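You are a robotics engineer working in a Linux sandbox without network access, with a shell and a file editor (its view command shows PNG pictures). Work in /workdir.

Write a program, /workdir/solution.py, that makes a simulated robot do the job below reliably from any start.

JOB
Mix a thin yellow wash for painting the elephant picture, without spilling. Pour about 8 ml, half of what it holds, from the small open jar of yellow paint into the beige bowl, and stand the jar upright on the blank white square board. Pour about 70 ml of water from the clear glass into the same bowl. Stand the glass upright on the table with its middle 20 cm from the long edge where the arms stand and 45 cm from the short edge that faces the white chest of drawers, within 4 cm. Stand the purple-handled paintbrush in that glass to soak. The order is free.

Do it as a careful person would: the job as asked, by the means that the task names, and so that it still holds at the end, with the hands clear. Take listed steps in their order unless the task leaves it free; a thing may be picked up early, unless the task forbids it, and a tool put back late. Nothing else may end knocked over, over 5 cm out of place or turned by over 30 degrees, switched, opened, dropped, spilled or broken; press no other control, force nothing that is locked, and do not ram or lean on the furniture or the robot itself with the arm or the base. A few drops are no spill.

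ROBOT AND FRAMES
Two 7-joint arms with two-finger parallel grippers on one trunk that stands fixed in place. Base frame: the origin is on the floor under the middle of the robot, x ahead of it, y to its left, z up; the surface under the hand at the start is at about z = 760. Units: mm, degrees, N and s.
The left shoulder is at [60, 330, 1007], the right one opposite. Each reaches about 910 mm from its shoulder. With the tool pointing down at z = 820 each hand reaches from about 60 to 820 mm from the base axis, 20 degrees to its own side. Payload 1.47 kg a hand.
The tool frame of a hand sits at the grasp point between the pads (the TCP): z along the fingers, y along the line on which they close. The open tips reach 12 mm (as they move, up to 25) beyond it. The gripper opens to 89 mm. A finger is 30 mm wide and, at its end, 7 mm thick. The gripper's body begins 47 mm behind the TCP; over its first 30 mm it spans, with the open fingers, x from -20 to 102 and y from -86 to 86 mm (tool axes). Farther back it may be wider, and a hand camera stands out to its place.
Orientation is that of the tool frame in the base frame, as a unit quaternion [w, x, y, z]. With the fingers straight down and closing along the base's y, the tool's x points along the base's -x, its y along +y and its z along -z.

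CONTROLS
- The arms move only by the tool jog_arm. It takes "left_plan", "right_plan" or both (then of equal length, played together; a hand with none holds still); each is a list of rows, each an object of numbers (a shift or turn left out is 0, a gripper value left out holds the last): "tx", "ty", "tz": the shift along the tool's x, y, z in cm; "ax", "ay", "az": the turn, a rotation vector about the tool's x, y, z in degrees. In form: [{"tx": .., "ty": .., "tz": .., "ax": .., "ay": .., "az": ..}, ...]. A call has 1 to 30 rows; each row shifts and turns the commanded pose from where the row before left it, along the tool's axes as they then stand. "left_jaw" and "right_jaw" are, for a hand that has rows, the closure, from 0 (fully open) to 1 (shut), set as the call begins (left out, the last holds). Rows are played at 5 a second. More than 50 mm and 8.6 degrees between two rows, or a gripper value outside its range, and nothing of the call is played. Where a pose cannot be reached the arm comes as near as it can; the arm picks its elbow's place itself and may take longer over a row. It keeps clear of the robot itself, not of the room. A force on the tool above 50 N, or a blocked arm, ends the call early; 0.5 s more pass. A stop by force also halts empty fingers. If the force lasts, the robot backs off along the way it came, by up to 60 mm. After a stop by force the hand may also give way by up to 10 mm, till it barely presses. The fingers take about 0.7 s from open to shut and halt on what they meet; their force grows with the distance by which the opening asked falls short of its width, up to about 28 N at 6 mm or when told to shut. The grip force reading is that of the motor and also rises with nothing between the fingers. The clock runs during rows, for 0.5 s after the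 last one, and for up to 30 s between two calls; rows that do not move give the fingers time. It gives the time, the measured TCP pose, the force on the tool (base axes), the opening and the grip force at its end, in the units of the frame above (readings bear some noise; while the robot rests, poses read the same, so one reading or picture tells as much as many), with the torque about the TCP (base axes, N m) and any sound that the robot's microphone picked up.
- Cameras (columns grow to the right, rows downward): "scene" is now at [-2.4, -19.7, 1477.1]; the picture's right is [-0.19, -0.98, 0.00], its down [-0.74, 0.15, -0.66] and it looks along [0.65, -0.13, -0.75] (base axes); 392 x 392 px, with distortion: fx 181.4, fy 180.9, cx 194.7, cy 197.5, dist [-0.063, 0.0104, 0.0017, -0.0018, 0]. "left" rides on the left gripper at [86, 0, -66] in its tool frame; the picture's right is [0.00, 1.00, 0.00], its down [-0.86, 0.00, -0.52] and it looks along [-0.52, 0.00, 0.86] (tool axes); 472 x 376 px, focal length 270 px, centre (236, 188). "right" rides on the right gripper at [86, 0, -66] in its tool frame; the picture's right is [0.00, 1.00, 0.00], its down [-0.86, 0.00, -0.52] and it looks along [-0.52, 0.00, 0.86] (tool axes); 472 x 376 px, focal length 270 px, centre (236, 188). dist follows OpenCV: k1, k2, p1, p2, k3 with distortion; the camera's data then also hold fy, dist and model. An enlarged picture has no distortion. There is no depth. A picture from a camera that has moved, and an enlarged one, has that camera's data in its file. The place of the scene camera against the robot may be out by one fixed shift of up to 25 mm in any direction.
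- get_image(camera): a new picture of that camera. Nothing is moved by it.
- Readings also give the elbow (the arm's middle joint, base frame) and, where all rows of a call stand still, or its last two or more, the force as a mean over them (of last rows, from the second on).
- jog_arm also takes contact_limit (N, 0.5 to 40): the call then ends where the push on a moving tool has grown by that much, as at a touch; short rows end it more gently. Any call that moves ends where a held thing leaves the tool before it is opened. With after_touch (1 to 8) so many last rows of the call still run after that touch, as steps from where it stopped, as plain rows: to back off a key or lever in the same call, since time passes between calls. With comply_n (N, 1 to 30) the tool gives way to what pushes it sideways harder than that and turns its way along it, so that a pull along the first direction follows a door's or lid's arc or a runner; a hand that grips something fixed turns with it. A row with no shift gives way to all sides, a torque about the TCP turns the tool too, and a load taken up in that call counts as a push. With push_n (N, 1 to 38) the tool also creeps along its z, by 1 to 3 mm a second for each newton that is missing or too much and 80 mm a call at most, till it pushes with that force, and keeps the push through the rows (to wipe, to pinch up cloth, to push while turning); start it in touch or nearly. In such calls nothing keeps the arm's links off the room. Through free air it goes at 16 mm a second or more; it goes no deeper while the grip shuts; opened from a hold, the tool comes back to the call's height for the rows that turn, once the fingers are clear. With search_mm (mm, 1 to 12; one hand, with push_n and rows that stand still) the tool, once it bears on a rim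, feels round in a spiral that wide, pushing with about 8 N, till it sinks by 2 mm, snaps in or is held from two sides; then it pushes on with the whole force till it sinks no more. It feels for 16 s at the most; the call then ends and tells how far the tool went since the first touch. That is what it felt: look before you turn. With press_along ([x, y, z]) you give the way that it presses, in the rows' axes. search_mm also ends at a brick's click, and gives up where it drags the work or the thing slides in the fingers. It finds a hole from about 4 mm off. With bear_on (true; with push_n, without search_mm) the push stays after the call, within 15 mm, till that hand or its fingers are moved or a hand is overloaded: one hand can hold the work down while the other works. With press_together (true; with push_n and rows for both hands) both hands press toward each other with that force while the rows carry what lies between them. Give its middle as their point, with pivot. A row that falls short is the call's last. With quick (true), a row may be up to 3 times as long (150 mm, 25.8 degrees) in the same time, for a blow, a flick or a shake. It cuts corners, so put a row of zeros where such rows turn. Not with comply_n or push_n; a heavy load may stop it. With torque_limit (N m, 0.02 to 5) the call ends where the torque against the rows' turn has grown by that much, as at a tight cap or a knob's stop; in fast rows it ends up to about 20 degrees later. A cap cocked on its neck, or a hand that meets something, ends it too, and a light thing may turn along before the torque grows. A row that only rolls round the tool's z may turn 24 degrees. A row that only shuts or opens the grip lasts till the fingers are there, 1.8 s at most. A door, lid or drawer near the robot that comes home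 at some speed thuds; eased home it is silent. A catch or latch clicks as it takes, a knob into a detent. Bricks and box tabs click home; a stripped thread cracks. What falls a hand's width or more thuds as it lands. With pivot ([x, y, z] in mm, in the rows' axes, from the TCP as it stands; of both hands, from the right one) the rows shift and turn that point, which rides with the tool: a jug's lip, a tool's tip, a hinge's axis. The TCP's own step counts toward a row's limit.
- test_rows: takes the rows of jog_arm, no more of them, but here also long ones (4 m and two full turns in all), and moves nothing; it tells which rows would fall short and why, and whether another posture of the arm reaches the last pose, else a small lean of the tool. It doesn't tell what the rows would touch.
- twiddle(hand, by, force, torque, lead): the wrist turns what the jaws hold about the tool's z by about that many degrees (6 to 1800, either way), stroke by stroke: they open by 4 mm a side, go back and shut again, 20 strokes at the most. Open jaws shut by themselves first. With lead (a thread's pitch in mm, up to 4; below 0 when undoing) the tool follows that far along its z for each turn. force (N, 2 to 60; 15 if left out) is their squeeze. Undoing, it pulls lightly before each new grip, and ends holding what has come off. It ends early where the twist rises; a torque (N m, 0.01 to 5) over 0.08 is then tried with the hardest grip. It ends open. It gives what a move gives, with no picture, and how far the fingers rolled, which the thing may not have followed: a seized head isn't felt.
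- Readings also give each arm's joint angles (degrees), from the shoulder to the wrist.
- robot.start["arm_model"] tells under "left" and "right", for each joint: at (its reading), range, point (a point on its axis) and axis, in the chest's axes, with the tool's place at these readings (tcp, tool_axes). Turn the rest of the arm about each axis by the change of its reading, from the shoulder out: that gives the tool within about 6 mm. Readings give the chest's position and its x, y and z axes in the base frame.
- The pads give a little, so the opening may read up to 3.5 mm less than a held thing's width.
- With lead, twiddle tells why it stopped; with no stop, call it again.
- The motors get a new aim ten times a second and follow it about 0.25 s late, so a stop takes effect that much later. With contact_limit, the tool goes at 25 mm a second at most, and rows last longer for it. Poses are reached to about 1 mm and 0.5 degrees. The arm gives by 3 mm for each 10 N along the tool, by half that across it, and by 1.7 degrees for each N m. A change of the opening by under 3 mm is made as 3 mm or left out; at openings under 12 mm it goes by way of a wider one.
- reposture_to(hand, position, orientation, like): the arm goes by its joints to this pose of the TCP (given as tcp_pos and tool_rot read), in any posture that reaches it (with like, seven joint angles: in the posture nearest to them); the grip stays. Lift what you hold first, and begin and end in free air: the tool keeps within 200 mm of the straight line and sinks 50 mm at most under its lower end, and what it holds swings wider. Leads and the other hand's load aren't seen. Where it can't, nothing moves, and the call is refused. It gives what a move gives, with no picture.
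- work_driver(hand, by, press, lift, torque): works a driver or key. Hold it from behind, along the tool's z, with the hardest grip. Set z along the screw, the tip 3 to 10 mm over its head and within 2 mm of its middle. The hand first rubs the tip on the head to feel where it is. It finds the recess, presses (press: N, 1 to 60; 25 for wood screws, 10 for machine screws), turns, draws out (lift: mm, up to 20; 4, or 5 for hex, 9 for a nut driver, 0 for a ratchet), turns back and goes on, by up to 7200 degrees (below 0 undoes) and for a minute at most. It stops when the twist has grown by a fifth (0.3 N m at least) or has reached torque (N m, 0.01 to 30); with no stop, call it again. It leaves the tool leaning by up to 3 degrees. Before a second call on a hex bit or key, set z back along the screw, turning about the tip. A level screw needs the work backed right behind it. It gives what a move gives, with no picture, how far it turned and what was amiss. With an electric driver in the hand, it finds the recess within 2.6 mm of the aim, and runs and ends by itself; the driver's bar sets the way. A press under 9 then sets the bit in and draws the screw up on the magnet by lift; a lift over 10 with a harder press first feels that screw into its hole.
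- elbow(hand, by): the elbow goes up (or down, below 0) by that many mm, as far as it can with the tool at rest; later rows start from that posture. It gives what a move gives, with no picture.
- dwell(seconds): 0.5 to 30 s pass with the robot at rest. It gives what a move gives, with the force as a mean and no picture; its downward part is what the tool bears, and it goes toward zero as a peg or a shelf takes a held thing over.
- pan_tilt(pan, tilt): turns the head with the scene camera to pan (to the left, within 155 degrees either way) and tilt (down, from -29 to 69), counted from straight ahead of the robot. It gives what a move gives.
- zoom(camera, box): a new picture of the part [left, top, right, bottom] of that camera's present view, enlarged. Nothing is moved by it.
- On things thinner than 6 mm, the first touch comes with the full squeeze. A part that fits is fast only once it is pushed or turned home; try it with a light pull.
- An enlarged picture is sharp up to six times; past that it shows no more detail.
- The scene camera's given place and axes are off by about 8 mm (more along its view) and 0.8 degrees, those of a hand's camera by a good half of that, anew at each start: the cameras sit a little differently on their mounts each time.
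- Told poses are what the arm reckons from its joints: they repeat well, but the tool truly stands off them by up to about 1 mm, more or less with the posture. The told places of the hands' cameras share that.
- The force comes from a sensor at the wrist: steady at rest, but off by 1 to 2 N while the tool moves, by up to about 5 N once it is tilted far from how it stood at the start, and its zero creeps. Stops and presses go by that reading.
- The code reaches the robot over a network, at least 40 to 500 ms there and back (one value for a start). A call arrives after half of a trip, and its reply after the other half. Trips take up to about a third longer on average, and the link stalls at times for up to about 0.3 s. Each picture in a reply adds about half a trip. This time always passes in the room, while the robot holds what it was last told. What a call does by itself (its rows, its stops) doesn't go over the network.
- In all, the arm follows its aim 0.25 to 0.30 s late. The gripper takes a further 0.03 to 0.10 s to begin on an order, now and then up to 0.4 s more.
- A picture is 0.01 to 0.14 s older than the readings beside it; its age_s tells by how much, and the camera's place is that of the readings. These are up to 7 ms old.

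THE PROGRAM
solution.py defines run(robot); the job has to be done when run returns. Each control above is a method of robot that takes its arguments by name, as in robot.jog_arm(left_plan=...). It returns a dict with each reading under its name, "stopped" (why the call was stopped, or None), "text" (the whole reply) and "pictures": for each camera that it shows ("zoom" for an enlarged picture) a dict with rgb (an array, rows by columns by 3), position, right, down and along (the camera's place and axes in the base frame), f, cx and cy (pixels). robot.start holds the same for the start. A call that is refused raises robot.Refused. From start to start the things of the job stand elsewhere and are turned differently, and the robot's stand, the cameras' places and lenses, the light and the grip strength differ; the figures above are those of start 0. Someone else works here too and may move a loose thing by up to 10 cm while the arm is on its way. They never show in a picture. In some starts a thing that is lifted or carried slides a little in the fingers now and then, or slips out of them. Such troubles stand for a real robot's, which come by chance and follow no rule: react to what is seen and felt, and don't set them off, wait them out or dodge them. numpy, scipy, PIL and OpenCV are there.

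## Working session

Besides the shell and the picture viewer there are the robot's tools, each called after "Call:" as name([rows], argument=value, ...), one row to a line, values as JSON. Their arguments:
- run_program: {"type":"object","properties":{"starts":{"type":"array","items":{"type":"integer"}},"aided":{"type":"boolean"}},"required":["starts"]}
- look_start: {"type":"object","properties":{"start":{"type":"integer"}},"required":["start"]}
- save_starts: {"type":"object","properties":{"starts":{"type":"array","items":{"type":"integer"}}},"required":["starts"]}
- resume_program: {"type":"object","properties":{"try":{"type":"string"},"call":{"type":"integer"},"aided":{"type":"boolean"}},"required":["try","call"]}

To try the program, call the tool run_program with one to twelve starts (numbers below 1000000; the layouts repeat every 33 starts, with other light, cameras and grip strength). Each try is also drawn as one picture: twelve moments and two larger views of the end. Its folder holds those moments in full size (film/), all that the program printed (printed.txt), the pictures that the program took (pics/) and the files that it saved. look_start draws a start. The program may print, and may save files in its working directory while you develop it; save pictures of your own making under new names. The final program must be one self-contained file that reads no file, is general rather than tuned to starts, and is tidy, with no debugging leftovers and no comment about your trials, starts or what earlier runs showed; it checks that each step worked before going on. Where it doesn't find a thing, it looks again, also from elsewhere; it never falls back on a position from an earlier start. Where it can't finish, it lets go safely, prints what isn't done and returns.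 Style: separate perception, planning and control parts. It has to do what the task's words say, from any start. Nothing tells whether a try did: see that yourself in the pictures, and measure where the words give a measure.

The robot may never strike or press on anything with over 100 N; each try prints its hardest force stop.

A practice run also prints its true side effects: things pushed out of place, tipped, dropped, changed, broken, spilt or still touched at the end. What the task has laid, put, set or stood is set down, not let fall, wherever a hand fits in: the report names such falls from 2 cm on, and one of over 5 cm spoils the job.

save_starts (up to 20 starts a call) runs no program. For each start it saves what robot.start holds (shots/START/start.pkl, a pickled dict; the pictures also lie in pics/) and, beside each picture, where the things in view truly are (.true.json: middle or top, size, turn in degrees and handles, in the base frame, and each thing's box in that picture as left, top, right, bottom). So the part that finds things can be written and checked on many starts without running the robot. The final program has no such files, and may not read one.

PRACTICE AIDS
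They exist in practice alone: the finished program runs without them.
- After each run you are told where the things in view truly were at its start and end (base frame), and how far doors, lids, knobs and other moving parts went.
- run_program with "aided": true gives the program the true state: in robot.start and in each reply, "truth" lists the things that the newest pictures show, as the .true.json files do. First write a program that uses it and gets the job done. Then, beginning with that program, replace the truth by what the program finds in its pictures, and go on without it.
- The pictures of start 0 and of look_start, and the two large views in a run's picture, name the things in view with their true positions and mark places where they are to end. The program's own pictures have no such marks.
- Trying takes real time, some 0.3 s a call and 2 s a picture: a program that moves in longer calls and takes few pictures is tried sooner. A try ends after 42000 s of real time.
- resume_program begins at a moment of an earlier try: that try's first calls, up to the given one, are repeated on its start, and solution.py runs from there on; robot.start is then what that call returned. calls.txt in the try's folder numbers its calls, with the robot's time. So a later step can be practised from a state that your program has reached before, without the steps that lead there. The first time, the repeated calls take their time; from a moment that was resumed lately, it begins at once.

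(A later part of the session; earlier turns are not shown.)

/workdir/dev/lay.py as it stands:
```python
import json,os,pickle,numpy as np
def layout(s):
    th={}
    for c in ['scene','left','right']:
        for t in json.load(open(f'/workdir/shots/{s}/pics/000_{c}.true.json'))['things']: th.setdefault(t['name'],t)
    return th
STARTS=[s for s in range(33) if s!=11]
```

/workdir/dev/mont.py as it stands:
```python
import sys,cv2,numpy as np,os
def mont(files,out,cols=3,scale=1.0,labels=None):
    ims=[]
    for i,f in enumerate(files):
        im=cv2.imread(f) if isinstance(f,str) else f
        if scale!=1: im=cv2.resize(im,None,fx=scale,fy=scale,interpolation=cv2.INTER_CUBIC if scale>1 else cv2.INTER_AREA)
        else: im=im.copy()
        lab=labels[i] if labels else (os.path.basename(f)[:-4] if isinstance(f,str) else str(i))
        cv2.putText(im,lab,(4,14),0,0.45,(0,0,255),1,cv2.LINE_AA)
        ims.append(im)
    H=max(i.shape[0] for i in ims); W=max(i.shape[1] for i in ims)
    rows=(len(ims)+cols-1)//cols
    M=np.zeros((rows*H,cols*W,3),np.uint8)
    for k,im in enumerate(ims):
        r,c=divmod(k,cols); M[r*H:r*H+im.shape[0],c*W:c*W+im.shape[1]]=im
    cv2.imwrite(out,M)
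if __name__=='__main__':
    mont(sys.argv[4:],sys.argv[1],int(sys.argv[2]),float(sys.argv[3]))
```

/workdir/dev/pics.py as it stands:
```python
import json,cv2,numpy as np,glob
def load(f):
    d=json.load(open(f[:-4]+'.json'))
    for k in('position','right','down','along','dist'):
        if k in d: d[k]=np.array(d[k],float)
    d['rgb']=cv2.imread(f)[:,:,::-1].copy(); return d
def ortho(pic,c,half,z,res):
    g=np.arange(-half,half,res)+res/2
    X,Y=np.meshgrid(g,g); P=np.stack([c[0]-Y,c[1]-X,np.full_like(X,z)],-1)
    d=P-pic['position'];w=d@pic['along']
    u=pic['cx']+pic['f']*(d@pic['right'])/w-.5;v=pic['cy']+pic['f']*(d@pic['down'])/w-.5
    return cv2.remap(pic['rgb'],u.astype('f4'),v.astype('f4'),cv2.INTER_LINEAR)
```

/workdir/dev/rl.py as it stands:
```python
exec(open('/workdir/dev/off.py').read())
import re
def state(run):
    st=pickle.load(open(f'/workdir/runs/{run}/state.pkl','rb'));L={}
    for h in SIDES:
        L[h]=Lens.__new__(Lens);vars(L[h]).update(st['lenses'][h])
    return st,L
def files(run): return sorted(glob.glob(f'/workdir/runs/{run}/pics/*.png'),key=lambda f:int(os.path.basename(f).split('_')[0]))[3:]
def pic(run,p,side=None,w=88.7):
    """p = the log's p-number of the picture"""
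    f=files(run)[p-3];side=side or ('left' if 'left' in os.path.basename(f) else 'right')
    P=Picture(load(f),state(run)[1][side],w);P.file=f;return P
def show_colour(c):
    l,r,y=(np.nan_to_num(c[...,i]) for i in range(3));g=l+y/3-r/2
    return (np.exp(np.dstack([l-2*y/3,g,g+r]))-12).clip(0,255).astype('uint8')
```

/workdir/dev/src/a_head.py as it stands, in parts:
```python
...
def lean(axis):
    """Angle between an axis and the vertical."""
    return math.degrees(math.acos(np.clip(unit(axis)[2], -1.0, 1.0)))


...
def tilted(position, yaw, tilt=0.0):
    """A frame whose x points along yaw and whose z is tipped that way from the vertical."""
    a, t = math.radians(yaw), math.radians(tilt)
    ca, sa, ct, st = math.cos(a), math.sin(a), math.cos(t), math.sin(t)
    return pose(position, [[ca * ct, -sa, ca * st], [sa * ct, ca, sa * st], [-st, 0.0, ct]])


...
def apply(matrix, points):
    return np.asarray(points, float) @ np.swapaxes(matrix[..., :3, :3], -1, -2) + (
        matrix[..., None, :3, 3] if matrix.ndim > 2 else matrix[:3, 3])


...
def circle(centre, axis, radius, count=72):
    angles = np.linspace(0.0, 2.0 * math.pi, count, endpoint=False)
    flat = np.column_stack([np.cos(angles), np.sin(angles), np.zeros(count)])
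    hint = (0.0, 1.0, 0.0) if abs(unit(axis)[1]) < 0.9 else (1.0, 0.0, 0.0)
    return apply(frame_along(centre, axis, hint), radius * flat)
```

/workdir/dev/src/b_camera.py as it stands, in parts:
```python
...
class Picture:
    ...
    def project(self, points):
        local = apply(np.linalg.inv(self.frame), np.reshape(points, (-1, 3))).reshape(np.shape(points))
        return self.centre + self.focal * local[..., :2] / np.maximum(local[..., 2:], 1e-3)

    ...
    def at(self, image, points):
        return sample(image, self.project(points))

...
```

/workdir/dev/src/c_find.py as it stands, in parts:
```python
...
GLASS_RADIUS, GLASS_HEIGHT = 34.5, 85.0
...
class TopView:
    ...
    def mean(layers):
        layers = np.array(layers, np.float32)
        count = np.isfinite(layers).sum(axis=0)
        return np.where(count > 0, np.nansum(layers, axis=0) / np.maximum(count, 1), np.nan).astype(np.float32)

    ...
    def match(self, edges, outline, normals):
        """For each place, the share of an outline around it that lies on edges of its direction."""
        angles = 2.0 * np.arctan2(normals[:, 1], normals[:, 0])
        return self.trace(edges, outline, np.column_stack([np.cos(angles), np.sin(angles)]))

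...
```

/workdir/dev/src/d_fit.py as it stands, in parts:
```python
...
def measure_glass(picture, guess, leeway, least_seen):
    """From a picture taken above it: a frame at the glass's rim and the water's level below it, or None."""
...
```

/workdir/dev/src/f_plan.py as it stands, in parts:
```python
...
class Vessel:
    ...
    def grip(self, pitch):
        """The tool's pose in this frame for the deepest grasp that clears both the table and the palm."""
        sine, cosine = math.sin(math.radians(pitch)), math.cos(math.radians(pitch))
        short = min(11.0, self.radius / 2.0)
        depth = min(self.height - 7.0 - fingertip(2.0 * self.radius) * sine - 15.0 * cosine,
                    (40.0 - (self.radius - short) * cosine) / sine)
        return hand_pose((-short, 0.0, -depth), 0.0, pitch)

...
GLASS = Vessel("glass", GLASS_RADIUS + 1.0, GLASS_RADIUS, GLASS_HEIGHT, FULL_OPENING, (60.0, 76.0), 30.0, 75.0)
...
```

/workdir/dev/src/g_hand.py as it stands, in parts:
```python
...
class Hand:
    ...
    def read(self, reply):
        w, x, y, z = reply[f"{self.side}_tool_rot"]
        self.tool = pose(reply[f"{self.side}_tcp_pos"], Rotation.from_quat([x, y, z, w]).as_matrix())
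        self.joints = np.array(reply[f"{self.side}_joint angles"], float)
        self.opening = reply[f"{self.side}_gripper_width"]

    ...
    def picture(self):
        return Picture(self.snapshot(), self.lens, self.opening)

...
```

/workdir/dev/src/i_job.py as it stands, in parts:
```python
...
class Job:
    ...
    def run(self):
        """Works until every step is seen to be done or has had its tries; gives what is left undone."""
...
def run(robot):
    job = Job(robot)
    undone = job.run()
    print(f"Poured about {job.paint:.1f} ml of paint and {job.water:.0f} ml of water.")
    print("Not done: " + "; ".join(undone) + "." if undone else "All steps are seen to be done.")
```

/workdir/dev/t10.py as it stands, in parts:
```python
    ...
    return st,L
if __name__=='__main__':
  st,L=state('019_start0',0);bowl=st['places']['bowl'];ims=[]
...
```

```bash
cd /workdir && ls runs | tail -30; cut -c1-260 runs/024_start49/log.txt | sed -n '1,140p'
```

```text
016_start7
017_start0
018_start0
018_start14
018_start16
018_start18
018_start21
018_start29
018_start30
018_start31
018_start32
018_start9
019_start0
020_start0
021_start100
021_start42
021_start51
021_start64
022_start42
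023_start100
024_start100
024_start36
024_start38
024_start42
024_start47
024_start49
024_start54
024_start62
024_start63
024_start65
[  97.4 c61 p30] find_table_corner ((Picture, Picture, Picture, Picture, Picture), (450.00, -450.00)) -> [ 210.2 -650.3  760. ]z[0.0, -0.0, 1.0] 
[ 108.7 c63 p31] measure_glass (Picture, [ 750.5 -184.5  845. ]z[0.0, 0.0, 1.0], (6.00, 6.00, 3.00), 0.50) -> ([ 753.5 -182.2  845.8]z[0.0, 0.0, 1.0], 33.50) 
[ 108.7 c63 p31] measure (right, glass, [ 750.5 -183.   845. ], 45.00) -> [ 753.5 -182.2  845.8]z[0.0, 0.0, 1.0]  | true [754.0, -182.0, 803.0] tilt 0
[ 108.7 c63 p31] survey () -> None 
[ 108.7 c63 p31] paint_is_done () -> False 
[ 118.6 c67 p32] measure_jar (Picture, [519.5 161.6 798. ], 45.00) -> [522.5 163.5 794.3] 
[ 118.6 c67 p32] measure (left, jar, [519.5 161.6 798. ], 45.00) -> [522.4 163.2 798. ]z[0.0, 0.0, 1.0]  | true [520.0, 163.0, 779.0] tilt 0
[ 118.6 c67 p32] locate (jar) -> [522.4 163.2 798. ]z[0.0, 0.0, 1.0]  | true [520.0, 163.0, 779.0] tilt 0
[ 132.3 c69 p32] reaches (([521.  171.1 840. ]z[0.15, -0.85, -0.5], [521.  171.1 792. ]z[0.15, -0.85, -0.5], [521.  171.1 827. ]z[0.15, -0.85, -0.5], [521.  171.1 858.8]z[0.15, -0.85, -0.5], [343.1 169.3 858.8]z[-0.31, -0.81, -0.5])) -> True 
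[ 132.3 c69 p32] choose (jar, function, 8.50) -> (left, Plan(cost 4.7 yaws [-80, -111, -91] pitch 30 q6 37))  | true [520.0, 163.0, 779.0] tilt 0
[ 138.7 c72 p33] measure_jar (Picture, [522.4 163.2 798. ], 20.00) -> [520.9 162.3 799.2] 
[ 138.7 c72 p33] measure (left, jar, [522.4 163.2 798. ], 20.00) -> [521.  162.1 798. ]z[0.0, 0.0, 1.0]  | true [520.0, 163.0, 779.0] tilt 0
[ 150.5 c76 p33] pick_up (jar, True) -> (left, True)  | true [521.0, 163.0, 814.0] tilt 0
[ 150.5 c77 p33] reaches (([519.8 169.8 858.8]z[0.15, -0.85, -0.5], [343.1 169.3 858.8]z[-0.31, -0.81, -0.5], [343.1 169.3 858.8]z[-0.31, -0.81, -0.5], [300.8  57.  848.8]z[-0.31, -0.81, -0.5], [299.1  52.5 840.2]z[-0.0, -0.0, -1.0])) -> True 
[ 150.5 c77 p33] way_on (left, partial, partial) -> Plan(cost 4.9 yaws [-111, -71] pitch 30 q6 36)  w 31.6 hold [-8.  0. -6.]z[0.87, 0.0, -0.5]
[ 156.6 c80 p34] measure_jar (Picture, [340.3 161.3 864.6], 20.00) -> [341.3 162.1 865.7] 
[ 156.6 c80 p34] check_hold (left, jar) -> None  | true [341.0, 163.0, 846.0] tilt 0
[ 156.6 c81 p35] measure (left, bowl, [295.5  43.  801. ], 125.00) -> [296.   43.5 801. ]z[0.0, 0.0, 1.0]  | true [295.0, 43.0, 781.0] tilt 0
[ 156.6 c81 p35] look_ahead (left, bowl) -> True  | true [295.0, 43.0, 781.0] tilt 0
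[ 165.8 c84 p36] bring_to_bowl (left, jar) -> Pour  | true [302.0, 60.0, 827.0] tilt 45
[ 177.5 c88 p37] measure_paint (Picture, [296.   43.5 801. ]) -> 2.37 
[ 192.1 c92 p38] measure_paint (Picture, [296.   43.5 801. ]) -> 8.12 
[ 198.3 c93 p38] pour_paint (left) -> None  w 31.6 hold [-8.  0. -6.]z[0.87, 0.0, -0.5]
[ 198.3 c94 p38] reaches (([343.2 169.9 858.9]z[-0.3, -0.81, -0.5], [372.4 441.  858.9]z[0.29, -0.82, -0.5], [372.4 441.  857. ]z[0.29, -0.82, -0.5], [412.8 328.  857. ]z[0.29, -0.82, -0.5], [412.8 328.  797. ]z[0.29, -0.82, -0.5])) -> True 
[ 198.3 c94 p38] way_on (left, partial) -> Plan(cost 0.9 yaws [-70] pitch 30 q6 70)  w 31.6 hold [-8.  0. -6.]z[0.87, 0.0, -0.5]
[ 205.5 c97 p39] measure (left, board, [415.5 320.5 765. ], 125.00) -> None  | true [417.0, 319.0, 762.0] tilt 0
[ 209.3 c99 p40] measure (left, board, [415.5 320.5 765. ], 125.00) -> None  | true [417.0, 319.0, 762.0] tilt 0
[ 209.3 c99 p40] look_ahead (left, board) RAISED Trouble('the board is no longer where it was')
[ 209.3 c99 p40] set_down (left, jar) RAISED Trouble('the board is no longer where it was')
[ 228.7 c104 p40]   STOP jog_arm  as was asked; the commanded pose now lies on the row's line, as far along as the tool got
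[ 230.3 c105 p40]   STOP jog_arm  as was asked; the commanded pose now lies on the row's line, as far along as the tool got
[ 242.1 c109 p40] make_safe (Trouble) -> None 
[ 344.1 c173 p68] measure_glass (Picture, [ 750.5 -184.5  845. ]z[0.0, 0.0, 1.0], (6.00, 6.00, 3.00), 0.50) -> ([ 753.5 -182.1  845.7]z[-0.01, -0.01, 1.0], 32.25) 
[ 344.1 c173 p68] measure (right, glass, [ 750.5 -184.5  845. ], 45.00) -> [ 753.5 -182.1  845.7]z[0.0, 0.0, 1.0]  | true [754.0, -182.0, 803.0] tilt 0
[ 344.1 c173 p68] survey () -> None 
[ 353.9 c177 p69] measure_jar (Picture, [522.2 163.8 798. ], 45.00) -> [524.9 164.9 793.5] 
[ 353.9 c177 p69] measure (left, jar, [522.2 163.8 798. ], 45.00) -> [524.8 164.5 798. ]z[0.0, 0.0, 1.0]  | true [522.0, 164.0, 779.0] tilt 0
[ 353.9 c177 p69] locate (jar) -> [524.8 164.5 798. ]z[0.0, 0.0, 1.0]  | true [522.0, 164.0, 779.0] tilt 0
[ 358.0 c180 p70] measure (left, board, [415.5 320.5 765. ], 120.00) -> [416. 321. 765.]z[0.0, 0.0, 1.0]  | true [417.0, 319.0, 762.0] tilt 0
[ 358.0 c180 p70] locate (board) -> [416. 321. 765.]z[0.0, 0.0, 1.0]  | true [417.0, 319.0, 762.0] tilt 0
[ 358.0 c180 p70] paint_is_done () -> False 
[ 361.8 c182 p71] measure_jar (Picture, [524.8 164.5 798. ], 45.00) -> [525.5 161.4 793.7] 
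[ 361.8 c182 p71] measure (left, jar, [524.8 164.5 798. ], 45.00) -> [525.1 161.5 798. ]z[0.0, 0.0, 1.0]  | true [522.0, 164.0, 779.0] tilt 0
[ 361.8 c182 p71] locate (jar) -> [525.1 161.5 798. ]z[0.0, 0.0, 1.0]  | true [522.0, 164.0, 779.0] tilt 0
[ 374.4 c185 p71] reaches (([527.4 153.8 840. ]z[-0.25, 0.83, -0.5], [527.4 153.8 792. ]z[-0.25, 0.83, -0.5], [527.4 153.8 827. ]z[-0.25, 0.83, -0.5], [527.4 153.8 857. ]z[-0.25, 0.83, -0.5], [492.3 218.2 857. ]z[-0.52, 0.7, -0.5])) -> True 
[ 374.4 c185 p71] choose (jar, function) -> (right, Plan(cost 0.3 yaws [107, 127] pitch 30 q6 57))  | true [522.0, 164.0, 779.0] tilt 0
[ 380.9 c188 p72] measure_jar (Picture, [525.1 161.5 798. ], 20.00) -> [522.8 164.7 798.8] 
[ 380.9 c188 p72] measure (right, jar, [525.1 161.5 798. ], 20.00) -> [522.7 164.8 798. ]z[0.0, 0.0, 1.0]  | true [522.0, 164.0, 779.0] tilt 0
[ 392.6 c192 p72] pick_up (jar, False) -> (right, False)  | true [522.0, 165.0, 813.0] tilt 0
[ 392.6 c193 p72] reaches (([525.  157.5 857. ]z[-0.25, 0.83, -0.5], [492.3 218.2 857. ]z[-0.52, 0.7, -0.5], [492.3 218.2 857. ]z[-0.52, 0.7, -0.5], [420.8 314.6 857. ]z[-0.52, 0.7, -0.5], [420.8 314.6 797. ]z[-0.52, 0.7, -0.5])) -> True 
[ 392.6 c193 p72] way_on (right, partial) -> Plan(cost 0.2 yaws [127] pitch 30 q6 57)  w 31.2 hold [-8.  0. -6.]z[0.87, 0.0, -0.5]
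[ 397.1 c196 p73] measure (right, board, [416. 321. 765.], 125.00) -> None  | true [417.0, 319.0, 762.0] tilt 0
[ 400.8 c198 p74] measure (right, board, [416. 321. 765.], 125.00) -> None  | true [417.0, 319.0, 762.0] tilt 0
[ 400.8 c198 p74] look_ahead (right, board) RAISED Trouble('the board is no longer where it was')
[ 400.8 c198 p74] set_down (right, jar) RAISED Trouble('the board is no longer where it was')
[ 416.6 c203 p74]   STOP jog_arm  as was asked; the commanded pose now lies on the row's line, as far along as the tool got
[ 418.4 c204 p74]   STOP jog_arm  as was asked; the commanded pose now lies on the row's line, as far along as the tool got
[ 433.1 c209 p74] make_safe (Trouble) -> None 
[ 525.5 c268 p102] measure_glass (Picture, [ 750.5 -184.5  845. ]z[0.0, 0.0, 1.0], (6.00, 6.00, 3.00), 0.50) -> ([ 753.5 -182.1  845.6]z[-0.01, 0.0, 1.0], 34.00) 
[ 525.5 c268 p102] measure (right, glass, [ 752.  -184.5  845. ], 45.00) -> [ 753.5 -182.1  845.6]z[0.0, 0.0, 1.0]  | true [754.0, -182.0, 803.0] tilt 0
[ 525.5 c268 p102] survey () -> None 
[ 535.4 c272 p103] measure_jar (Picture, [524.3 162.2 798. ], 45.00) -> [526.1 161.5 794.4] 
[ 535.4 c272 p103] measure (left, jar, [524.3 162.2 798. ], 45.00) -> [525.8 161.5 798. ]z[0.0, 0.0, 1.0]  | true [523.0, 164.0, 779.0] tilt 0
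[ 535.4 c272 p103] locate (jar) -> [525.8 161.5 798. ]z[0.0, 0.0, 1.0]  | true [523.0, 164.0, 779.0] tilt 0
[ 538.6 c274 p104] measure (left, board, [415.5 320.5 765. ], 120.00) -> [416. 321. 765.]z[0.0, 0.0, 1.0]  | true [417.0, 319.0, 762.0] tilt 0
[ 538.6 c274 p104] locate (board) -> [416. 321. 765.]z[0.0, 0.0, 1.0]  | true [417.0, 319.0, 762.0] tilt 0
[ 538.6 c274 p104] paint_is_done () -> False 
[ 542.5 c276 p105] measure_jar (Picture, [525.8 161.5 798. ], 45.00) -> [526.3 161.4 793.5] 
[ 542.5 c276 p105] measure (left, jar, [525.8 161.5 798. ], 45.00) -> [526.  161.5 798. ]z[0.0, 0.0, 1.0]  | true [523.0, 164.0, 779.0] tilt 0
[ 542.5 c276 p105] locate (jar) -> [526.  161.5 798. ]z[0.0, 0.0, 1.0]  | true [523.0, 164.0, 779.0] tilt 0
[ 555.0 c279 p105] reaches (([528.2 153.9 840. ]z[-0.25, 0.83, -0.5], [528.2 153.9 792. ]z[-0.25, 0.83, -0.5], [528.2 153.9 827. ]z[-0.25, 0.83, -0.5], [528.2 153.9 857. ]z[-0.25, 0.83, -0.5], [492.2 218.1 857. ]z[-0.52, 0.7, -0.5])) -> True 
[ 555.0 c279 p105] choose (jar, function) -> (right, Plan(cost 0.3 yaws [107, 127] pitch 30 q6 57))  | true [523.0, 164.0, 779.0] tilt 0
[ 561.4 c282 p106] measure_jar (Picture, [526.  161.5 798. ], 20.00) -> [523.3 164.6 798.8] 
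[ 561.4 c282 p106] measure (right, jar, [526.  161.5 798. ], 20.00) -> [523.3 164.8 798. ]z[0.0, 0.0, 1.0]  | true [523.0, 164.0, 779.0] tilt 0
[ 572.8 c286 p106] pick_up (jar, False) -> (right, False)  | true [522.0, 165.0, 814.0] tilt 0
[ 572.8 c287 p106] reaches (([525.1 157.9 857. ]z[-0.25, 0.83, -0.5], [492.5 218.4 857. ]z[-0.52, 0.69, -0.5], [492.5 218.4 857. ]z[-0.52, 0.69, -0.5], [420.8 314.6 857. ]z[-0.52, 0.69, -0.5], [420.8 314.6 797. ]z[-0.52, 0.69, -0.5])) -> True 
[ 572.8 c287 p106] way_on (right, partial) -> Plan(cost 0.2 yaws [127] pitch 30 q6 57)  w 31.2 hold [-8.  0. -6.]z[0.87, 0.0, -0.5]
[ 577.3 c290 p107] measure (right, board, [416. 321. 765.], 125.00) -> None  | true [417.0, 319.0, 762.0] tilt 0
[ 581.0 c292 p108] measure (right, board, [416. 321. 765.], 125.00) -> None  | true [417.0, 319.0, 762.0] tilt 0
[ 581.0 c292 p108] look_ahead (right, board) RAISED Trouble('the board is no longer where it was')
[ 581.0 c292 p108] set_down (right, jar) RAISED Trouble('the board is no longer where it was')
[ 596.6 c297 p108]   STOP jog_arm  as was asked; the commanded pose now lies on the row's line, as far along as the tool got
[ 598.3 c298 p108]   STOP jog_arm  as was asked; the commanded pose now lies on the row's line, as far along as the tool got
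[ 610.5 c302 p108] make_safe (Trouble) -> None 
[ 706.3 c364 p136] measure_glass (Picture, [ 750.5 -183.   845. ]z[0.0, 0.0, 1.0], (6.00, 6.00, 3.00), 0.50) -> ([ 753.9 -182.1  845.5]z[-0.01, -0.01, 1.0], 32.00) 
[ 706.3 c364 p136] measure (right, glass, [ 750.5 -184.5  845. ], 45.00) -> [ 753.9 -182.1  845.5]z[0.0, 0.0, 1.0]  | true [754.0, -182.0, 803.0] tilt 0
[ 706.3 c364 p136] survey () -> None 
[ 716.0 c368 p137] measure_jar (Picture, [522.7 162.4 798. ], 45.00) -> [526.8 160.2 791.2] 
[ 716.0 c368 p137] measure (left, jar, [522.7 162.4 798. ], 45.00) -> [526.2 160.3 798. ]z[0.0, 0.0, 1.0]  | true [523.0, 163.0, 779.0] tilt 0
[ 716.0 c368 p137] locate (jar) -> [526.2 160.3 798. ]z[0.0, 0.0, 1.0]  | true [523.0, 163.0, 779.0] tilt 0
[ 719.2 c370 p138] measure (left, board, [415.5 320.5 765. ], 120.00) -> [416. 321. 765.]z[0.0, 0.0, 1.0]  | true [417.0, 319.0, 762.0] tilt 0
[ 719.2 c370 p138] locate (board) -> [416. 321. 765.]z[0.0, 0.0, 1.0]  | true [417.0, 319.0, 762.0] tilt 0
[ 719.2 c370 p138] paint_is_done () -> False 
[ 723.1 c372 p139] measure_jar (Picture, [526.2 160.3 798. ], 45.00) -> [526.6 160.5 793.8] 
[ 723.1 c372 p139] measure (left, jar, [526.2 160.3 798. ], 45.00) -> [526.3 160.6 798. ]z[0.0, 0.0, 1.0]  | true [523.0, 163.0, 779.0] tilt 0
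[ 723.1 c372 p139] locate (jar) -> [526.3 160.6 798. ]z[0.0, 0.0, 1.0]  | true [523.0, 163.0, 779.0] tilt 0
[ 736.9 c376 p139] reaches (([528.5 152.9 840. ]z[-0.25, 0.83, -0.5], [528.5 152.9 792. ]z[-0.25, 0.83, -0.5], [528.5 152.9 827. ]z[-0.25, 0.83, -0.5], [528.5 152.9 857. ]z[-0.25, 0.83, -0.5], [492.1 218.  857. ]z[-0.51, 0.7, -0.5])) -> True 
[ 736.9 c376 p139] choose (jar, function) -> (right, Plan(cost 0.3 yaws [106, 126] pitch 30 q6 57))  | true [523.0, 163.0, 779.0] tilt 0
[ 743.4 c379 p140] measure_jar (Picture, [526.3 160.6 798. ], 20.00) -> [523.5 163.6 798.9] 
[ 743.4 c379 p140] measure (right, jar, [526.3 160.6 798. ], 20.00) -> [523.4 163.8 798. ]z[0.0, 0.0, 1.0]  | true [523.0, 163.0, 779.0] tilt 0
[ 755.1 c383 p140] pick_up (jar, False) -> (right, False)  | true [522.0, 164.0, 814.0] tilt 1
[ 755.1 c384 p140] reaches (([524.9 156.  857. ]z[-0.25, 0.83, -0.5], [492.8 218.6 857. ]z[-0.52, 0.69, -0.5], [492.8 218.6 857. ]z[-0.52, 0.69, -0.5], [420.8 314.6 857. ]z[-0.52, 0.69, -0.5], [420.8 314.6 797. ]z[-0.52, 0.69, -0.5])) -> True 
[ 755.1 c384 p140] way_on (right, partial) -> Plan(cost 0.2 yaws [127] pitch 30 q6 57)  w 30.8 hold [-8.  0. -6.]z[0.87, 0.0, -0.5]
[ 761.2 c388 p141] measure (right, board, [416. 321. 765.], 125.00) -> [421.5 316.5 765. ]z[0.0, 0.0, 1.0]  | true [417.0, 319.0, 762.0] tilt 0
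[ 761.2 c388 p141] look_ahead (right, board) -> True  | true [417.0, 319.0, 762.0] tilt 0
[ 773.0 c391 p141]   STOP jog_arm  as was asked; the commanded pose now lies on the row's line, as far along as the tool got
[ 779.2 c393 p141] set_down (right, jar) -> None  | true [415.0, 321.0, 784.0] tilt 0
[ 794.2 c399 p142] measure_jar (Picture, [416. 321. 803.], 45.00) -> [417.1 322.6 799.5] 
[ 794.2 c399 p142] measure (left, jar, [416. 321. 803.], 45.00) -> [417.1 322.3 803. ]z[0.0, 0.0, 1.0]  | true [415.0, 321.0, 784.0] tilt 0
[ 794.2 c399 p142] locate (jar) -> [417.1 322.3 803. ]z[0.0, 0.0, 1.0]  | true [415.0, 321.0, 784.0] tilt 0
[ 797.9 c402 p143] measure (left, board, [421.5 316.5 765. ], 120.00) -> [417.  319.5 765. ]z[0.0, 0.0, 1.0]  | true [417.0, 319.0, 762.0] tilt 0
[ 797.9 c402 p143] locate (board) -> [417.  319.5 765. ]z[0.0, 0.0, 1.0]  | true [417.0, 319.0, 762.0] tilt 0
[ 797.9 c402 p143] paint_is_done () -> True 
[ 797.9 c402 p143] water_is_done () -> False 
[ 808.0 c406 p144] measure_glass (Picture, [ 750.9 -185.1  845. ]z[0.0, 0.0, 1.0], (6.00, 6.00, 3.00), 0.50) -> ([ 753.6 -182.2  845.7]z[-0.01, 0.0, 1.0], 33.25) 
[ 808.0 c406 p144] measure (right, glass, [ 753.9 -182.1  845.5], 45.00) -> [ 753.6 -182.2  845.7]z[0.0, 0.0, 1.0]  | true [754.0, -182.0, 803.0] tilt 0
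[ 808.0 c406 p144] locate (glass) -> [ 753.6 -182.2  845.7]z[0.0, 0.0, 1.0]  | true [754.0, -182.0, 803.0] tilt 0
[ 817.9 c408 p144] reaches (([ 750.2 -192.7  887.7]z[0.27, 0.82, -0.5], [ 750.2 -192.7  808.1]z[0.27, 0.82, -0.5], [ 750.2 -192.7  843.1]z[0.27, 0.82, -0.5], [ 750.2 -192.7  874.1]z[0.27, 0.82, -0.5], [414.3 -65.  874.1]z[-0.64, 0.58, -0.5])) -> True 
[ 817.9 c408 p144] choose (glass, function, 8.50) -> (right, Plan(cost 3.1 yaws [72, 138, 118] pitch 30 q6 48))  | true [754.0, -182.0, 803.0] tilt 0
[ 821.0 c410 p145] measure_glass (Picture, [ 751.6 -184.2  845. ]z[0.0, 0.0, 1.0], (6.00, 6.00, 3.00), 0.50) -> ([ 754.7 -181.8  845.6]z[0.0, -0.01, 1.0], 31.75) 
[ 821.0 c410 p145] measure (right, glass, [ 753.6 -182.2  845.7], 20.00) -> [ 754.7 -181.8  845.6]z[0.0, 0.0, 1.0]  | true [754.0, -182.0, 803.0] tilt 0
[ 834.9 c414 p145] pick_up (glass, True) -> (right, True)  | true [755.0, -180.0, 838.0] tilt 1
[ 834.9 c415 p145] reaches (([ 751.9 -191.5  874.1]z[0.27, 0.82, -0.5], [414.3 -65.  874.1]z[-0.64, 0.58, -0.5], [414.3 -65.  874.1]z[-0.64, 0.58, -0.5], [325.5  15.8 864.1]z[-0.64, 0.58, -0.5], [335.4   6.7 868.1]z[-0.28, 0.26, -0.92])) -> True 
[ 834.9 c415 p145] way_on (right, partial, partial) -> Plan(cost 2.8 yaws [138, 118] pitch 30 q6 48)  w 67.6 hold [-11.    0.  -37.6]z[0.87, 0.0, -0.5]
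[ 843.6 c418 p146] measure_glass (Picture, [406.3 -57.5 911.2]z[-0.0, -0.0, 1.0], (4.00, 4.00, 6.00), 0.12) -> None 
[ 843.6 c418 p146] check_hold (right, glass) -> None  | true [410.0, -61.0, 847.0] tilt 10
[ 843.6 c419 p147] measure (right, bowl, [295.5  43.  801. ], 125.00) -> [296.  42. 801.]z[0.0, 0.0, 1.0]  | true [295.0, 43.0, 781.0] tilt 0
[ 843.6 c419 p147] look_ahead (right, bowl) -> True  | true [295.0, 43.0, 781.0] tilt 0
[ 850.8 c421 p148] bring_to_bowl (right, glass) -> Pour  | true [344.0, -3.0, 848.0] tilt 48
[ 850.8 c421 p148] tilt_that_leaves (59.92) -> 61.52 
[ 850.8 c421 p148] tilt_that_leaves (129.92) -> 43.94 
[ 866.5 c426 p149] measure_glass (Picture, [406.2 -58.8 910.8]z[0.0, -0.0, 1.0], (4.00, 4.00, 6.00), 0.12) -> None 
[ 866.5 c426 p149] check_hold (right, glass) -> None  | true [412.0, -64.0, 850.0] tilt 15
[ 866.5 c426 p149] pour_water (right) -> None  w 68.8 hold [-11.    0.  -37.6]z[0.87, 0.0, -0.5]
[ 866.5 c427 p149] reaches (([414.2 -66.2 873.2]z[-0.64, 0.59, -0.5], [ 471.6 -316.9  873.2]z[-0.4, 0.77, -0.5], [ 471.6 -316.9  867.4]z[-0.4, 0.77, -0.5], [ 416.1 -210.5  867.4]z[-0.4, 0.77, -0.5], [ 416.1 -210.5  807.4]z[-0.4, 0.77, -0.5])) -> True 
[ 866.5 c427 p149] way_on (right, partial) -> Plan(cost 0.3 yaws [118] pitch 30 q6 80)  w 68.8 hold [-11.    0.  -37.6]z[0.87, 0.0, -0.5]
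[ 874.2 c430 p150] measure_glass (Picture, [ 465.8 -306.4  905.1]z[0.0, 0.0, 1.0], (4.00, 4.00, 6.00), 0.12) -> None 
[ 874.2 c430 p150] check_hold (right, glass) -> None  | true [467.0, -310.0, 849.0] tilt 13
[ 883.8 c433 p150]   STOP jog_arm  as was asked; the commanded pose now lies on the row's line, as far along as the tool got
[ 885.5 c434 p150]   STOP jog_arm  as was asked; the commanded pose now lies on the row's line, as far along as the tool got
```

```bash
cd /workdir && cat > dev/t20.py <<'EOF'
exec(open('/workdir/dev/rl.py').read())
fs=files('024_start49')
import subprocess
sel=[fs[p-3] for p in (39,40,73,74,141,146,147,148,149)]
print(sel)
subprocess.run(['python3','dev/mont.py','pics/m.png','3','1']+sel)
EOF
python3 dev/t20.py; cat dev/off.py
```

```text
['/workdir/runs/024_start49/pics/119_left.png', '/workdir/runs/024_start49/pics/122_left.png', '/workdir/runs/024_start49/pics/230_right.png', '/workdir/runs/024_start49/pics/232_right.png', '/workdir/runs/024_start49/pics/434_right.png', '/workdir/runs/024_start49/pics/466_right.png', '/workdir/runs/024_start49/pics/467_right.png', '/workdir/runs/024_start49/pics/469_right.png', '/workdir/runs/024_start49/pics/474_right.png']
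import sys,glob,json,pickle,time,os
sys.path.insert(0,'/workdir/dev')
from lay import layout,STARTS
from pics import load
from mont import mont
for f in sorted(glob.glob('/workdir/dev/src/[a-f]_*.py')): exec(compile(open(f).read(),f,'exec'))
np.set_printoptions(precision=2,suppress=True,linewidth=200)
def tool_of(d,h):
    q=d[h+'_tool_rot'];return pose(d[h+'_tcp_pos'],Rotation.from_quat([*q[1:],q[0]]).as_matrix())
def lenses(s,run=None):
    d=pickle.load(open(f'/workdir/shots/{s}/start.pkl','rb'));L={}
    for h in SIDES:
        L[h]=Lens(d['pictures'][h],tool_of(d,h));fs=[f for r in('018','014') for f in sorted(glob.glob(f'/workdir/runs/{r}_start{s}/pics/*_{h}.png'))[1:(10 if r=='018' else 4)]]
        L[h].calibrate([load(f) for f in fs[:9]])
    return L
def survey(s):
    L=lenses(s);fs=sorted(glob.glob(f'/workdir/runs/018_start{s}/pics/*.png'))[3:]
    P=[Picture(load(f),L['right' if 'right' in f else 'left'],88.7) for f in fs]
    for p,f in zip(P,fs): p.file=f
    return P
S18=[0,9,14,16,18,21,29,30,31,32]
def cen(s,n):
    t=layout(s)[n];return np.array(t.get('centre',t.get('top')),float)
```

View /workdir/pics/m.png

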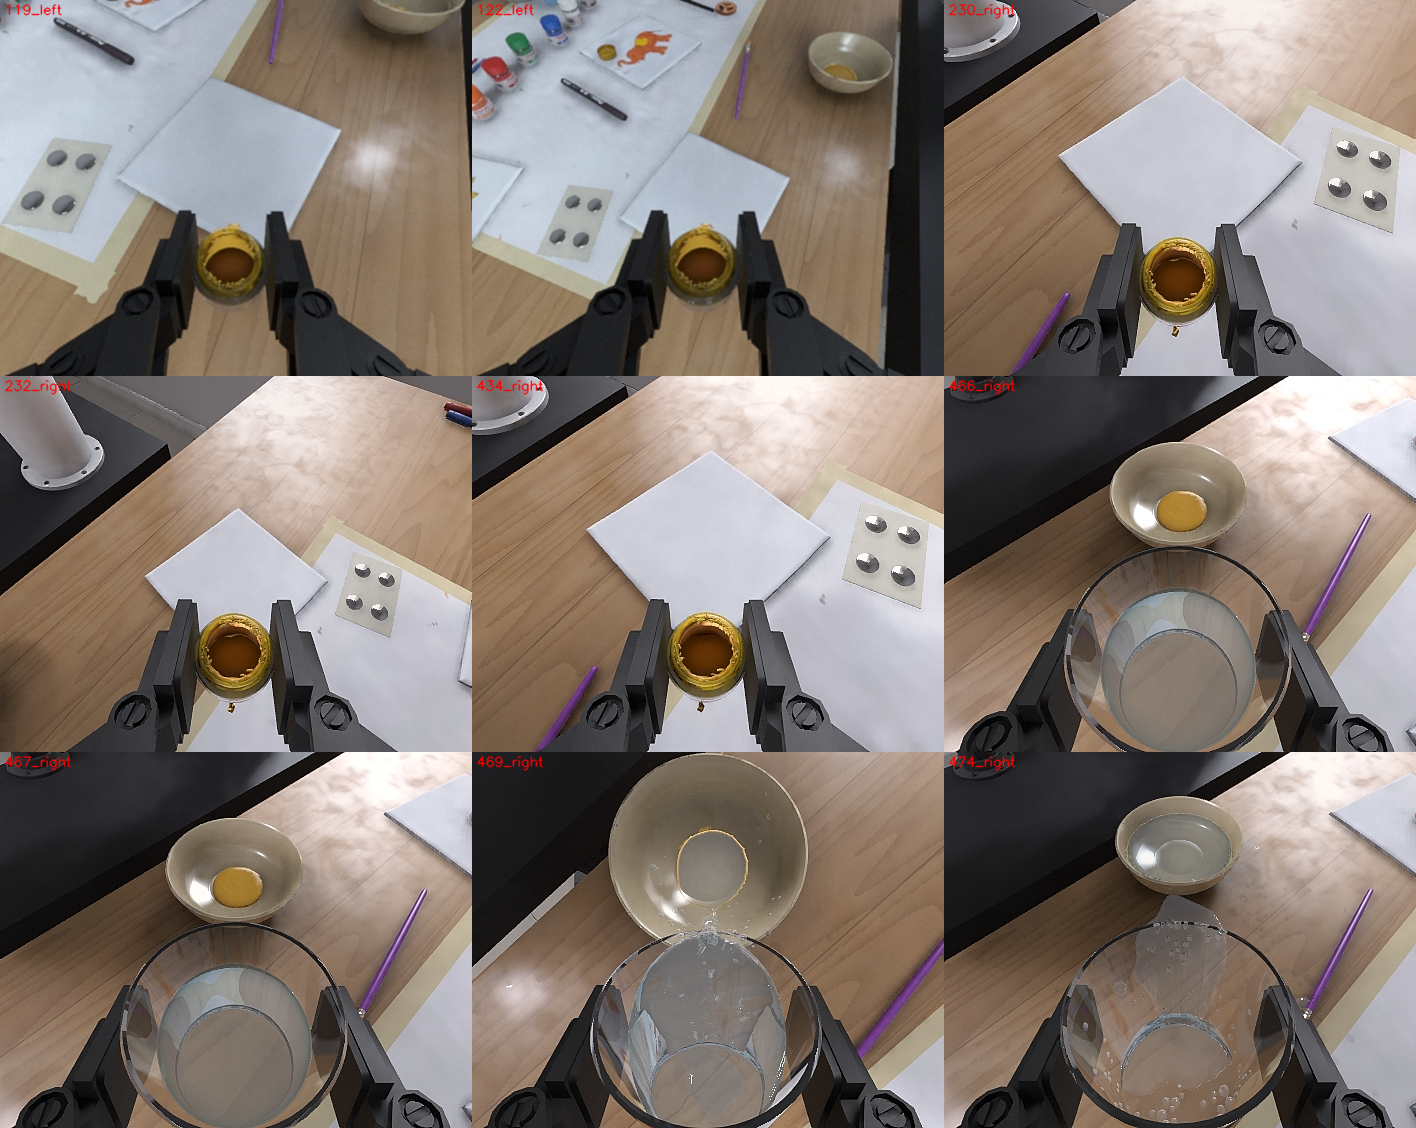

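```bash
cd /workdir && cat > dev/t21.py <<'EOF'
exec(open('/workdir/dev/rl.py').read())
def cases():
    out=[]
    for d in sorted(glob.glob('/workdir/runs/0[2-9]*_start*/log.txt')):
        run=d.split('/')[-2]
        if not os.path.exists(d.replace('log.txt','state.pkl')): continue
        for l in open(d):
            m=re.match(r'\[.* p(\d+)\] check_hold \((\w+), glass\).*true (\[.*\]) tilt (\d+)',l)
            if m: out.append((run,int(m[1]),m[2],eval(m[3]),int(m[4])))
    return out
def get(c):
    P=pic(c[0],c[1],c[2],67.6)
    pitch=round((90-lean(-P.tool[:3,2]))/5)*5
    return P,P.tool@np.linalg.inv(GLASS.grip(pitch))
def find_held_rim(picture, expected):
    light = np.nan_to_num(picture.light)
    lines = np.minimum(cv2.morphologyEx(light, cv2.MORPH_BLACKHAT, np.ones((11, 11))) / 0.25, light > 0)
    lines = cv2.GaussianBlur(lines, (0, 0), 1.5)
    shifts = np.mgrid[-20:21, 0:1, -34:9].reshape(3, -1).T
    best = []
    for tilt in np.arange(-24.0, 25.0, 4.0):
        ring = circle(np.zeros(3), tilted(np.zeros(3), 0.0, tilt)[:3, 2], GLASS_RADIUS, 90)
        scores = np.nan_to_num(picture.at(lines, apply(expected, shifts[:, None] + ring))).mean(axis=1)
        best.append((scores.max(), tilt, *shifts[scores.argmax()]))
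    return best
if __name__=='__main__':
  for c in cases():
    P,E=get(c);t=time.time();b=find_held_rim(P,E);m=max(b)
    g=E@tilted(m[2:],0,m[1]);r=measure_glass(P,g,(4,4,6),0.0)
    ch=None if r is None else np.linalg.inv(E)@r[0]
    print(c[0],c[1],'tilt',c[4],np.round(m,2),np.round([x[0] for x in b[::2]],2), None if r is None else (ch[:3,3].round(1),round(math.degrees(math.atan2(ch[0,2],ch[2,2])),1),r[1]))
EOF
python3 dev/t21.py
```

```text
021_start100 44 tilt 0 [0.56 8.   5.   0.   0.  ] [0.39 0.4  0.45 0.52 0.56 0.49 0.41] (array([ 5.5, -0. , -0.4]), 8.6, 32.470115170417586)
021_start100 47 tilt 0 [0.54 4.   1.   0.   1.  ] [0.39 0.4  0.44 0.51 0.53 0.5  0.43] (array([0.6, 0. , 0.3]), -0.2, 55.23960392239511)
021_start100 48 tilt 0 [0.53 8.   5.   0.   0.  ] [0.38 0.39 0.43 0.51 0.53 0.49 0.45] (array([ 4.9, -0.3, -0.8]), 4.4, 54.398759279514884)
021_start42 154 tilt 1 [0.55 0.   3.   0.   0.  ] [0.43 0.41 0.45 0.55 0.54 0.49 0.44] (array([ 3.3, -0.1, -0.7]), 0.6, 31.27210650155581)
021_start42 157 tilt 1 [0.55 4.   4.   0.   1.  ] [0.41 0.41 0.44 0.54 0.51 0.5  0.46] (array([ 3.4, -0.2, -0.4]), 0.1, 56.49959724900211)
021_start42 158 tilt 1 [0.52 0.   3.   0.   0.  ] [0.38 0.38 0.41 0.52 0.5  0.48 0.43] (array([ 3.3, -0.3, -0.6]), 0.1, 54.506156932374495)
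021_start51 44 tilt 1 [ 0.52 16.    9.    0.   -3.  ] [0.38 0.4  0.41 0.42 0.45 0.52 0.49] (array([ 9.3,  0.2, -3.7]), 16.3, 30.84603266274605)
021_start51 47 tilt 1 [ 0.53 20.   12.    0.   -5.  ] [0.38 0.39 0.4  0.42 0.46 0.5  0.51] (array([ 11.7,  -0.1, -10.3]), 12.9, 46.5699218409455)
021_start51 48 tilt 2 [ 0.51 20.   13.    0.   -6.  ] [0.38 0.39 0.4  0.42 0.46 0.5  0.51] (array([ 13. ,   0.4, -10.6]), 15.4, 45.91509178440774)
021_start64 44 tilt 0 [ 0.49 12.    7.    0.   -2.  ] [0.36 0.4  0.42 0.45 0.46 0.46 0.41] (array([ 8.4, -1.5, -2.3]), 16.6, 31.166529123125905)
021_start64 47 tilt 0 [ 0.48 16.    9.    0.   -2.  ] [0.35 0.38 0.41 0.45 0.47 0.48 0.42] (array([ 7.6, -1.3, -4.1]), 8.4, 51.74165395259763)
021_start64 48 tilt 0 [ 0.5 16.   9.   0.  -2. ] [0.35 0.39 0.42 0.46 0.48 0.5  0.42] (array([ 8.4, -1.5, -5.6]), 9.1, 50.8947513494903)
024_start100 44 tilt 0 [ 0.57  8.    5.    0.   -1.  ] [0.39 0.4  0.45 0.53 0.57 0.5  0.43] (array([ 5.9,  0. , -1.2]), 10.5, 32.45927973857972)
024_start100 47 tilt 0 [ 0.55  8.    6.    0.   -2.  ] [0.39 0.39 0.43 0.51 0.55 0.49 0.45] (array([ 6.5, -0.1, -3.2]), 7.1, 53.14107665927712)
024_start100 48 tilt 0 [ 0.53 12.    7.    0.   -1.  ] [0.38 0.39 0.43 0.51 0.51 0.49 0.47] (array([ 6.4, -0.4, -3.1]), 6.6, 52.835861391042485)
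024_start36 44 tilt 0 [0.6 0.  0.  0.  0. ] [0.46 0.46 0.55 0.6  0.56 0.49 0.42] (array([ 0.2, -0.5,  0.2]), -0.8, 32.50116355090023)
024_start36 47 tilt 0 [0.61 0.   0.   0.   1.  ] [0.49 0.49 0.55 0.61 0.55 0.51 0.45] (array([-0.2,  0.1,  0.2]), -0.8, 56.006155939500644)
024_start36 48 tilt 0 [0.61 0.   0.   0.   0.  ] [0.48 0.48 0.53 0.61 0.55 0.49 0.47] (array([-0.2, -0. ,  0.1]), -0.9, 55.501929959996005)
024_start38 44 tilt 0 [ 0.53 12.    7.    0.    0.  ] [0.44 0.42 0.47 0.5  0.53 0.5  0.46] (array([ 6.1, -0.2,  0.2]), 10.5, 31.540620836159018)
024_start38 47 tilt 1 [ 0.53 12.    7.    0.    0.  ] [0.43 0.41 0.46 0.49 0.5  0.5  0.46] (array([ 7. ,  0. , -2.2]), 7.0, 51.76941166293929)
024_start38 48 tilt 1 [ 0.53 12.    7.    0.    0.  ] [0.43 0.41 0.46 0.5  0.5  0.5  0.48] (array([ 7.9, -0. , -3.3]), 7.9, 50.66301203983827)
024_start42 53 tilt 0 [ 0.52 12.    9.    0.   -1.  ] [0.41 0.4  0.43 0.51 0.51 0.49 0.46] (array([ 7.8, -0.5, -1. ]), 10.0, 33.00806156480023)
024_start42 56 tilt 0 [ 0.56 12.    9.    0.   -1.  ] [0.41 0.4  0.42 0.5  0.5  0.51 0.46] (array([ 9.1,  0.7, -4.2]), 7.4, 53.11785291172447)
024_start42 57 tilt 0 [ 0.51 12.    8.    0.   -1.  ] [0.39 0.39 0.42 0.5  0.5  0.49 0.45] (array([ 9.4,  0.4, -4.2]), 7.9, 53.37406717313394)
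024_start47 47 tilt 1 [0.58 0.   2.   0.   1.  ] [0.4  0.42 0.46 0.58 0.54 0.5  0.41] (array([ 1.9, -0.4,  0.5]), -0.2, 32.50267225271526)
024_start47 50 tilt 3 [0.63 0.   3.   0.   0.  ] [0.4  0.4  0.48 0.63 0.52 0.5  0.43] (array([ 3.5, -0.5,  0.1]), 1.5, 59.013072893071076)
024_start47 51 tilt 4 [0.61 4.   5.   0.   1.  ] [0.42 0.41 0.43 0.6  0.52 0.48 0.39] (array([ 4.6, -0.2,  0.8]), 2.2, 58.75580157806565)
024_start49 146 tilt 10 [  0.46   8.     2.     0.   -23.  ] [0.39 0.37 0.38 0.41 0.46 0.4  0.41] (array([  1.8,  -0.2, -23.3]), 7.4, 32.177871457773705)
024_start49 149 tilt 15 [  0.51  16.     4.     0.   -20.  ] [0.38 0.36 0.37 0.38 0.43 0.51 0.44] None
024_start49 150 tilt 13 [  0.55  12.     6.     0.   -15.  ] [0.41 0.41 0.41 0.42 0.5  0.53 0.47] None
024_start54 44 tilt 0 [0.58 0.   1.   0.   0.  ] [0.47 0.45 0.51 0.58 0.57 0.5  0.46] (array([ 1.5, -0.1, -1. ]), -0.3, 31.000580323070295)
024_start54 47 tilt 1 [0.6 0.  1.  0.  0. ] [0.52 0.51 0.54 0.6  0.55 0.51 0.48] (array([ 0.8,  0.3, -0.6]), -0.6, 54.99603249403269)
024_start54 48 tilt 1 [0.62 0.   1.   0.   0.  ] [0.5  0.48 0.54 0.62 0.53 0.5  0.47] (array([ 0.9, -0. , -0.5]), -0.6, 54.25126421611687)
024_start62 44 tilt 0 [ 0.53 12.    8.    0.   -1.  ] [0.4  0.4  0.44 0.49 0.52 0.5  0.44] (array([ 9.8, -1.1, -1.5]), 18.2, 30.618183204800765)
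024_start62 47 tilt 0 [ 0.53 12.    8.    0.   -1.  ] [0.4  0.41 0.45 0.49 0.52 0.5  0.45] (array([ 5. , -0.1, -0.8]), 4.2, 53.283018304606415)
024_start62 48 tilt 1 [ 0.51 12.    8.    0.   -1.  ] [0.39 0.39 0.44 0.48 0.51 0.5  0.45] (array([ 4.9, -0.3, -0.7]), 4.1, 53.020911676584205)
024_start63 44 tilt 0 [0.55 8.   5.   0.   0.  ] [0.41 0.42 0.46 0.54 0.55 0.49 0.42] (array([ 5.6, -0.4, -0.2]), 9.9, 31.158759379962255)
024_start63 47 tilt 0 [0.53 0.   0.   0.   1.  ] [0.41 0.41 0.45 0.53 0.51 0.48 0.42] (array([ 0.1, -0. ,  0.3]), -0.8, 53.75306076108454)
024_start63 48 tilt 1 [ 0.5 12.   7.   0.   0. ] [0.37 0.39 0.42 0.5  0.49 0.47 0.42] (array([ 6.8,  0.4, -2.2]), 6.3, 52.46864752218626)
024_start65 315 tilt 0 [ 0.54 16.    9.    0.   -2.  ] [0.41 0.43 0.45 0.46 0.51 0.54 0.5 ] (array([ 9.6, -0.1, -2.2]), 17.1, 32.6170225011054)
024_start65 318 tilt 1 [ 0.54 16.    9.    0.   -2.  ] [0.4  0.41 0.43 0.44 0.49 0.54 0.49] (array([ 9.5, -0.5, -5.6]), 10.8, 51.5132750754746)
024_start65 319 tilt 0 [ 0.5 16.   9.   0.  -2. ] [0.39 0.4  0.42 0.44 0.48 0.5  0.46] (array([ 5.6, -0.3, -1.7]), 5.4, 55.12030746173586)
```

```bash
cd /workdir && cat > dev/t22.py <<'EOF'
__name__='x'
exec(open('/workdir/dev/t21.py').read())
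C=cases();ims=[]
for c in C:
    if (c[0],c[1]) in (('021_start51',44),('024_start65',315),('024_start62',44),('024_start47',51),('024_start49',146),('024_start36',44)):
        P,E=get(c);m=max(find_held_rim(P,E));im=cv2.imread(P.file)
        im[np.isnan(P.light)]=im[np.isnan(P.light)]*1.6+20
        im=cv2.resize(im[100:,60:412],None,fx=1.5,fy=1.5,interpolation=cv2.INTER_CUBIC)
        for g,col in ((E,(0,255,0)),(E@tilted(m[2:],0,m[1]),(0,0,255))):
            for p in P.project(circle(g[:3,3],g[:3,2],34.5,48)): cv2.circle(im,(int((p[0]-60+.5)*1.5),int((p[1]-100+.5)*1.5)),1,col,-1)
        ims.append(im)
cv2.imwrite('pics/m.png',np.vstack([np.hstack(ims[:3]),np.hstack(ims[3:])]))
EOF
python3 dev/t22.py
```

```text
(no output)
```

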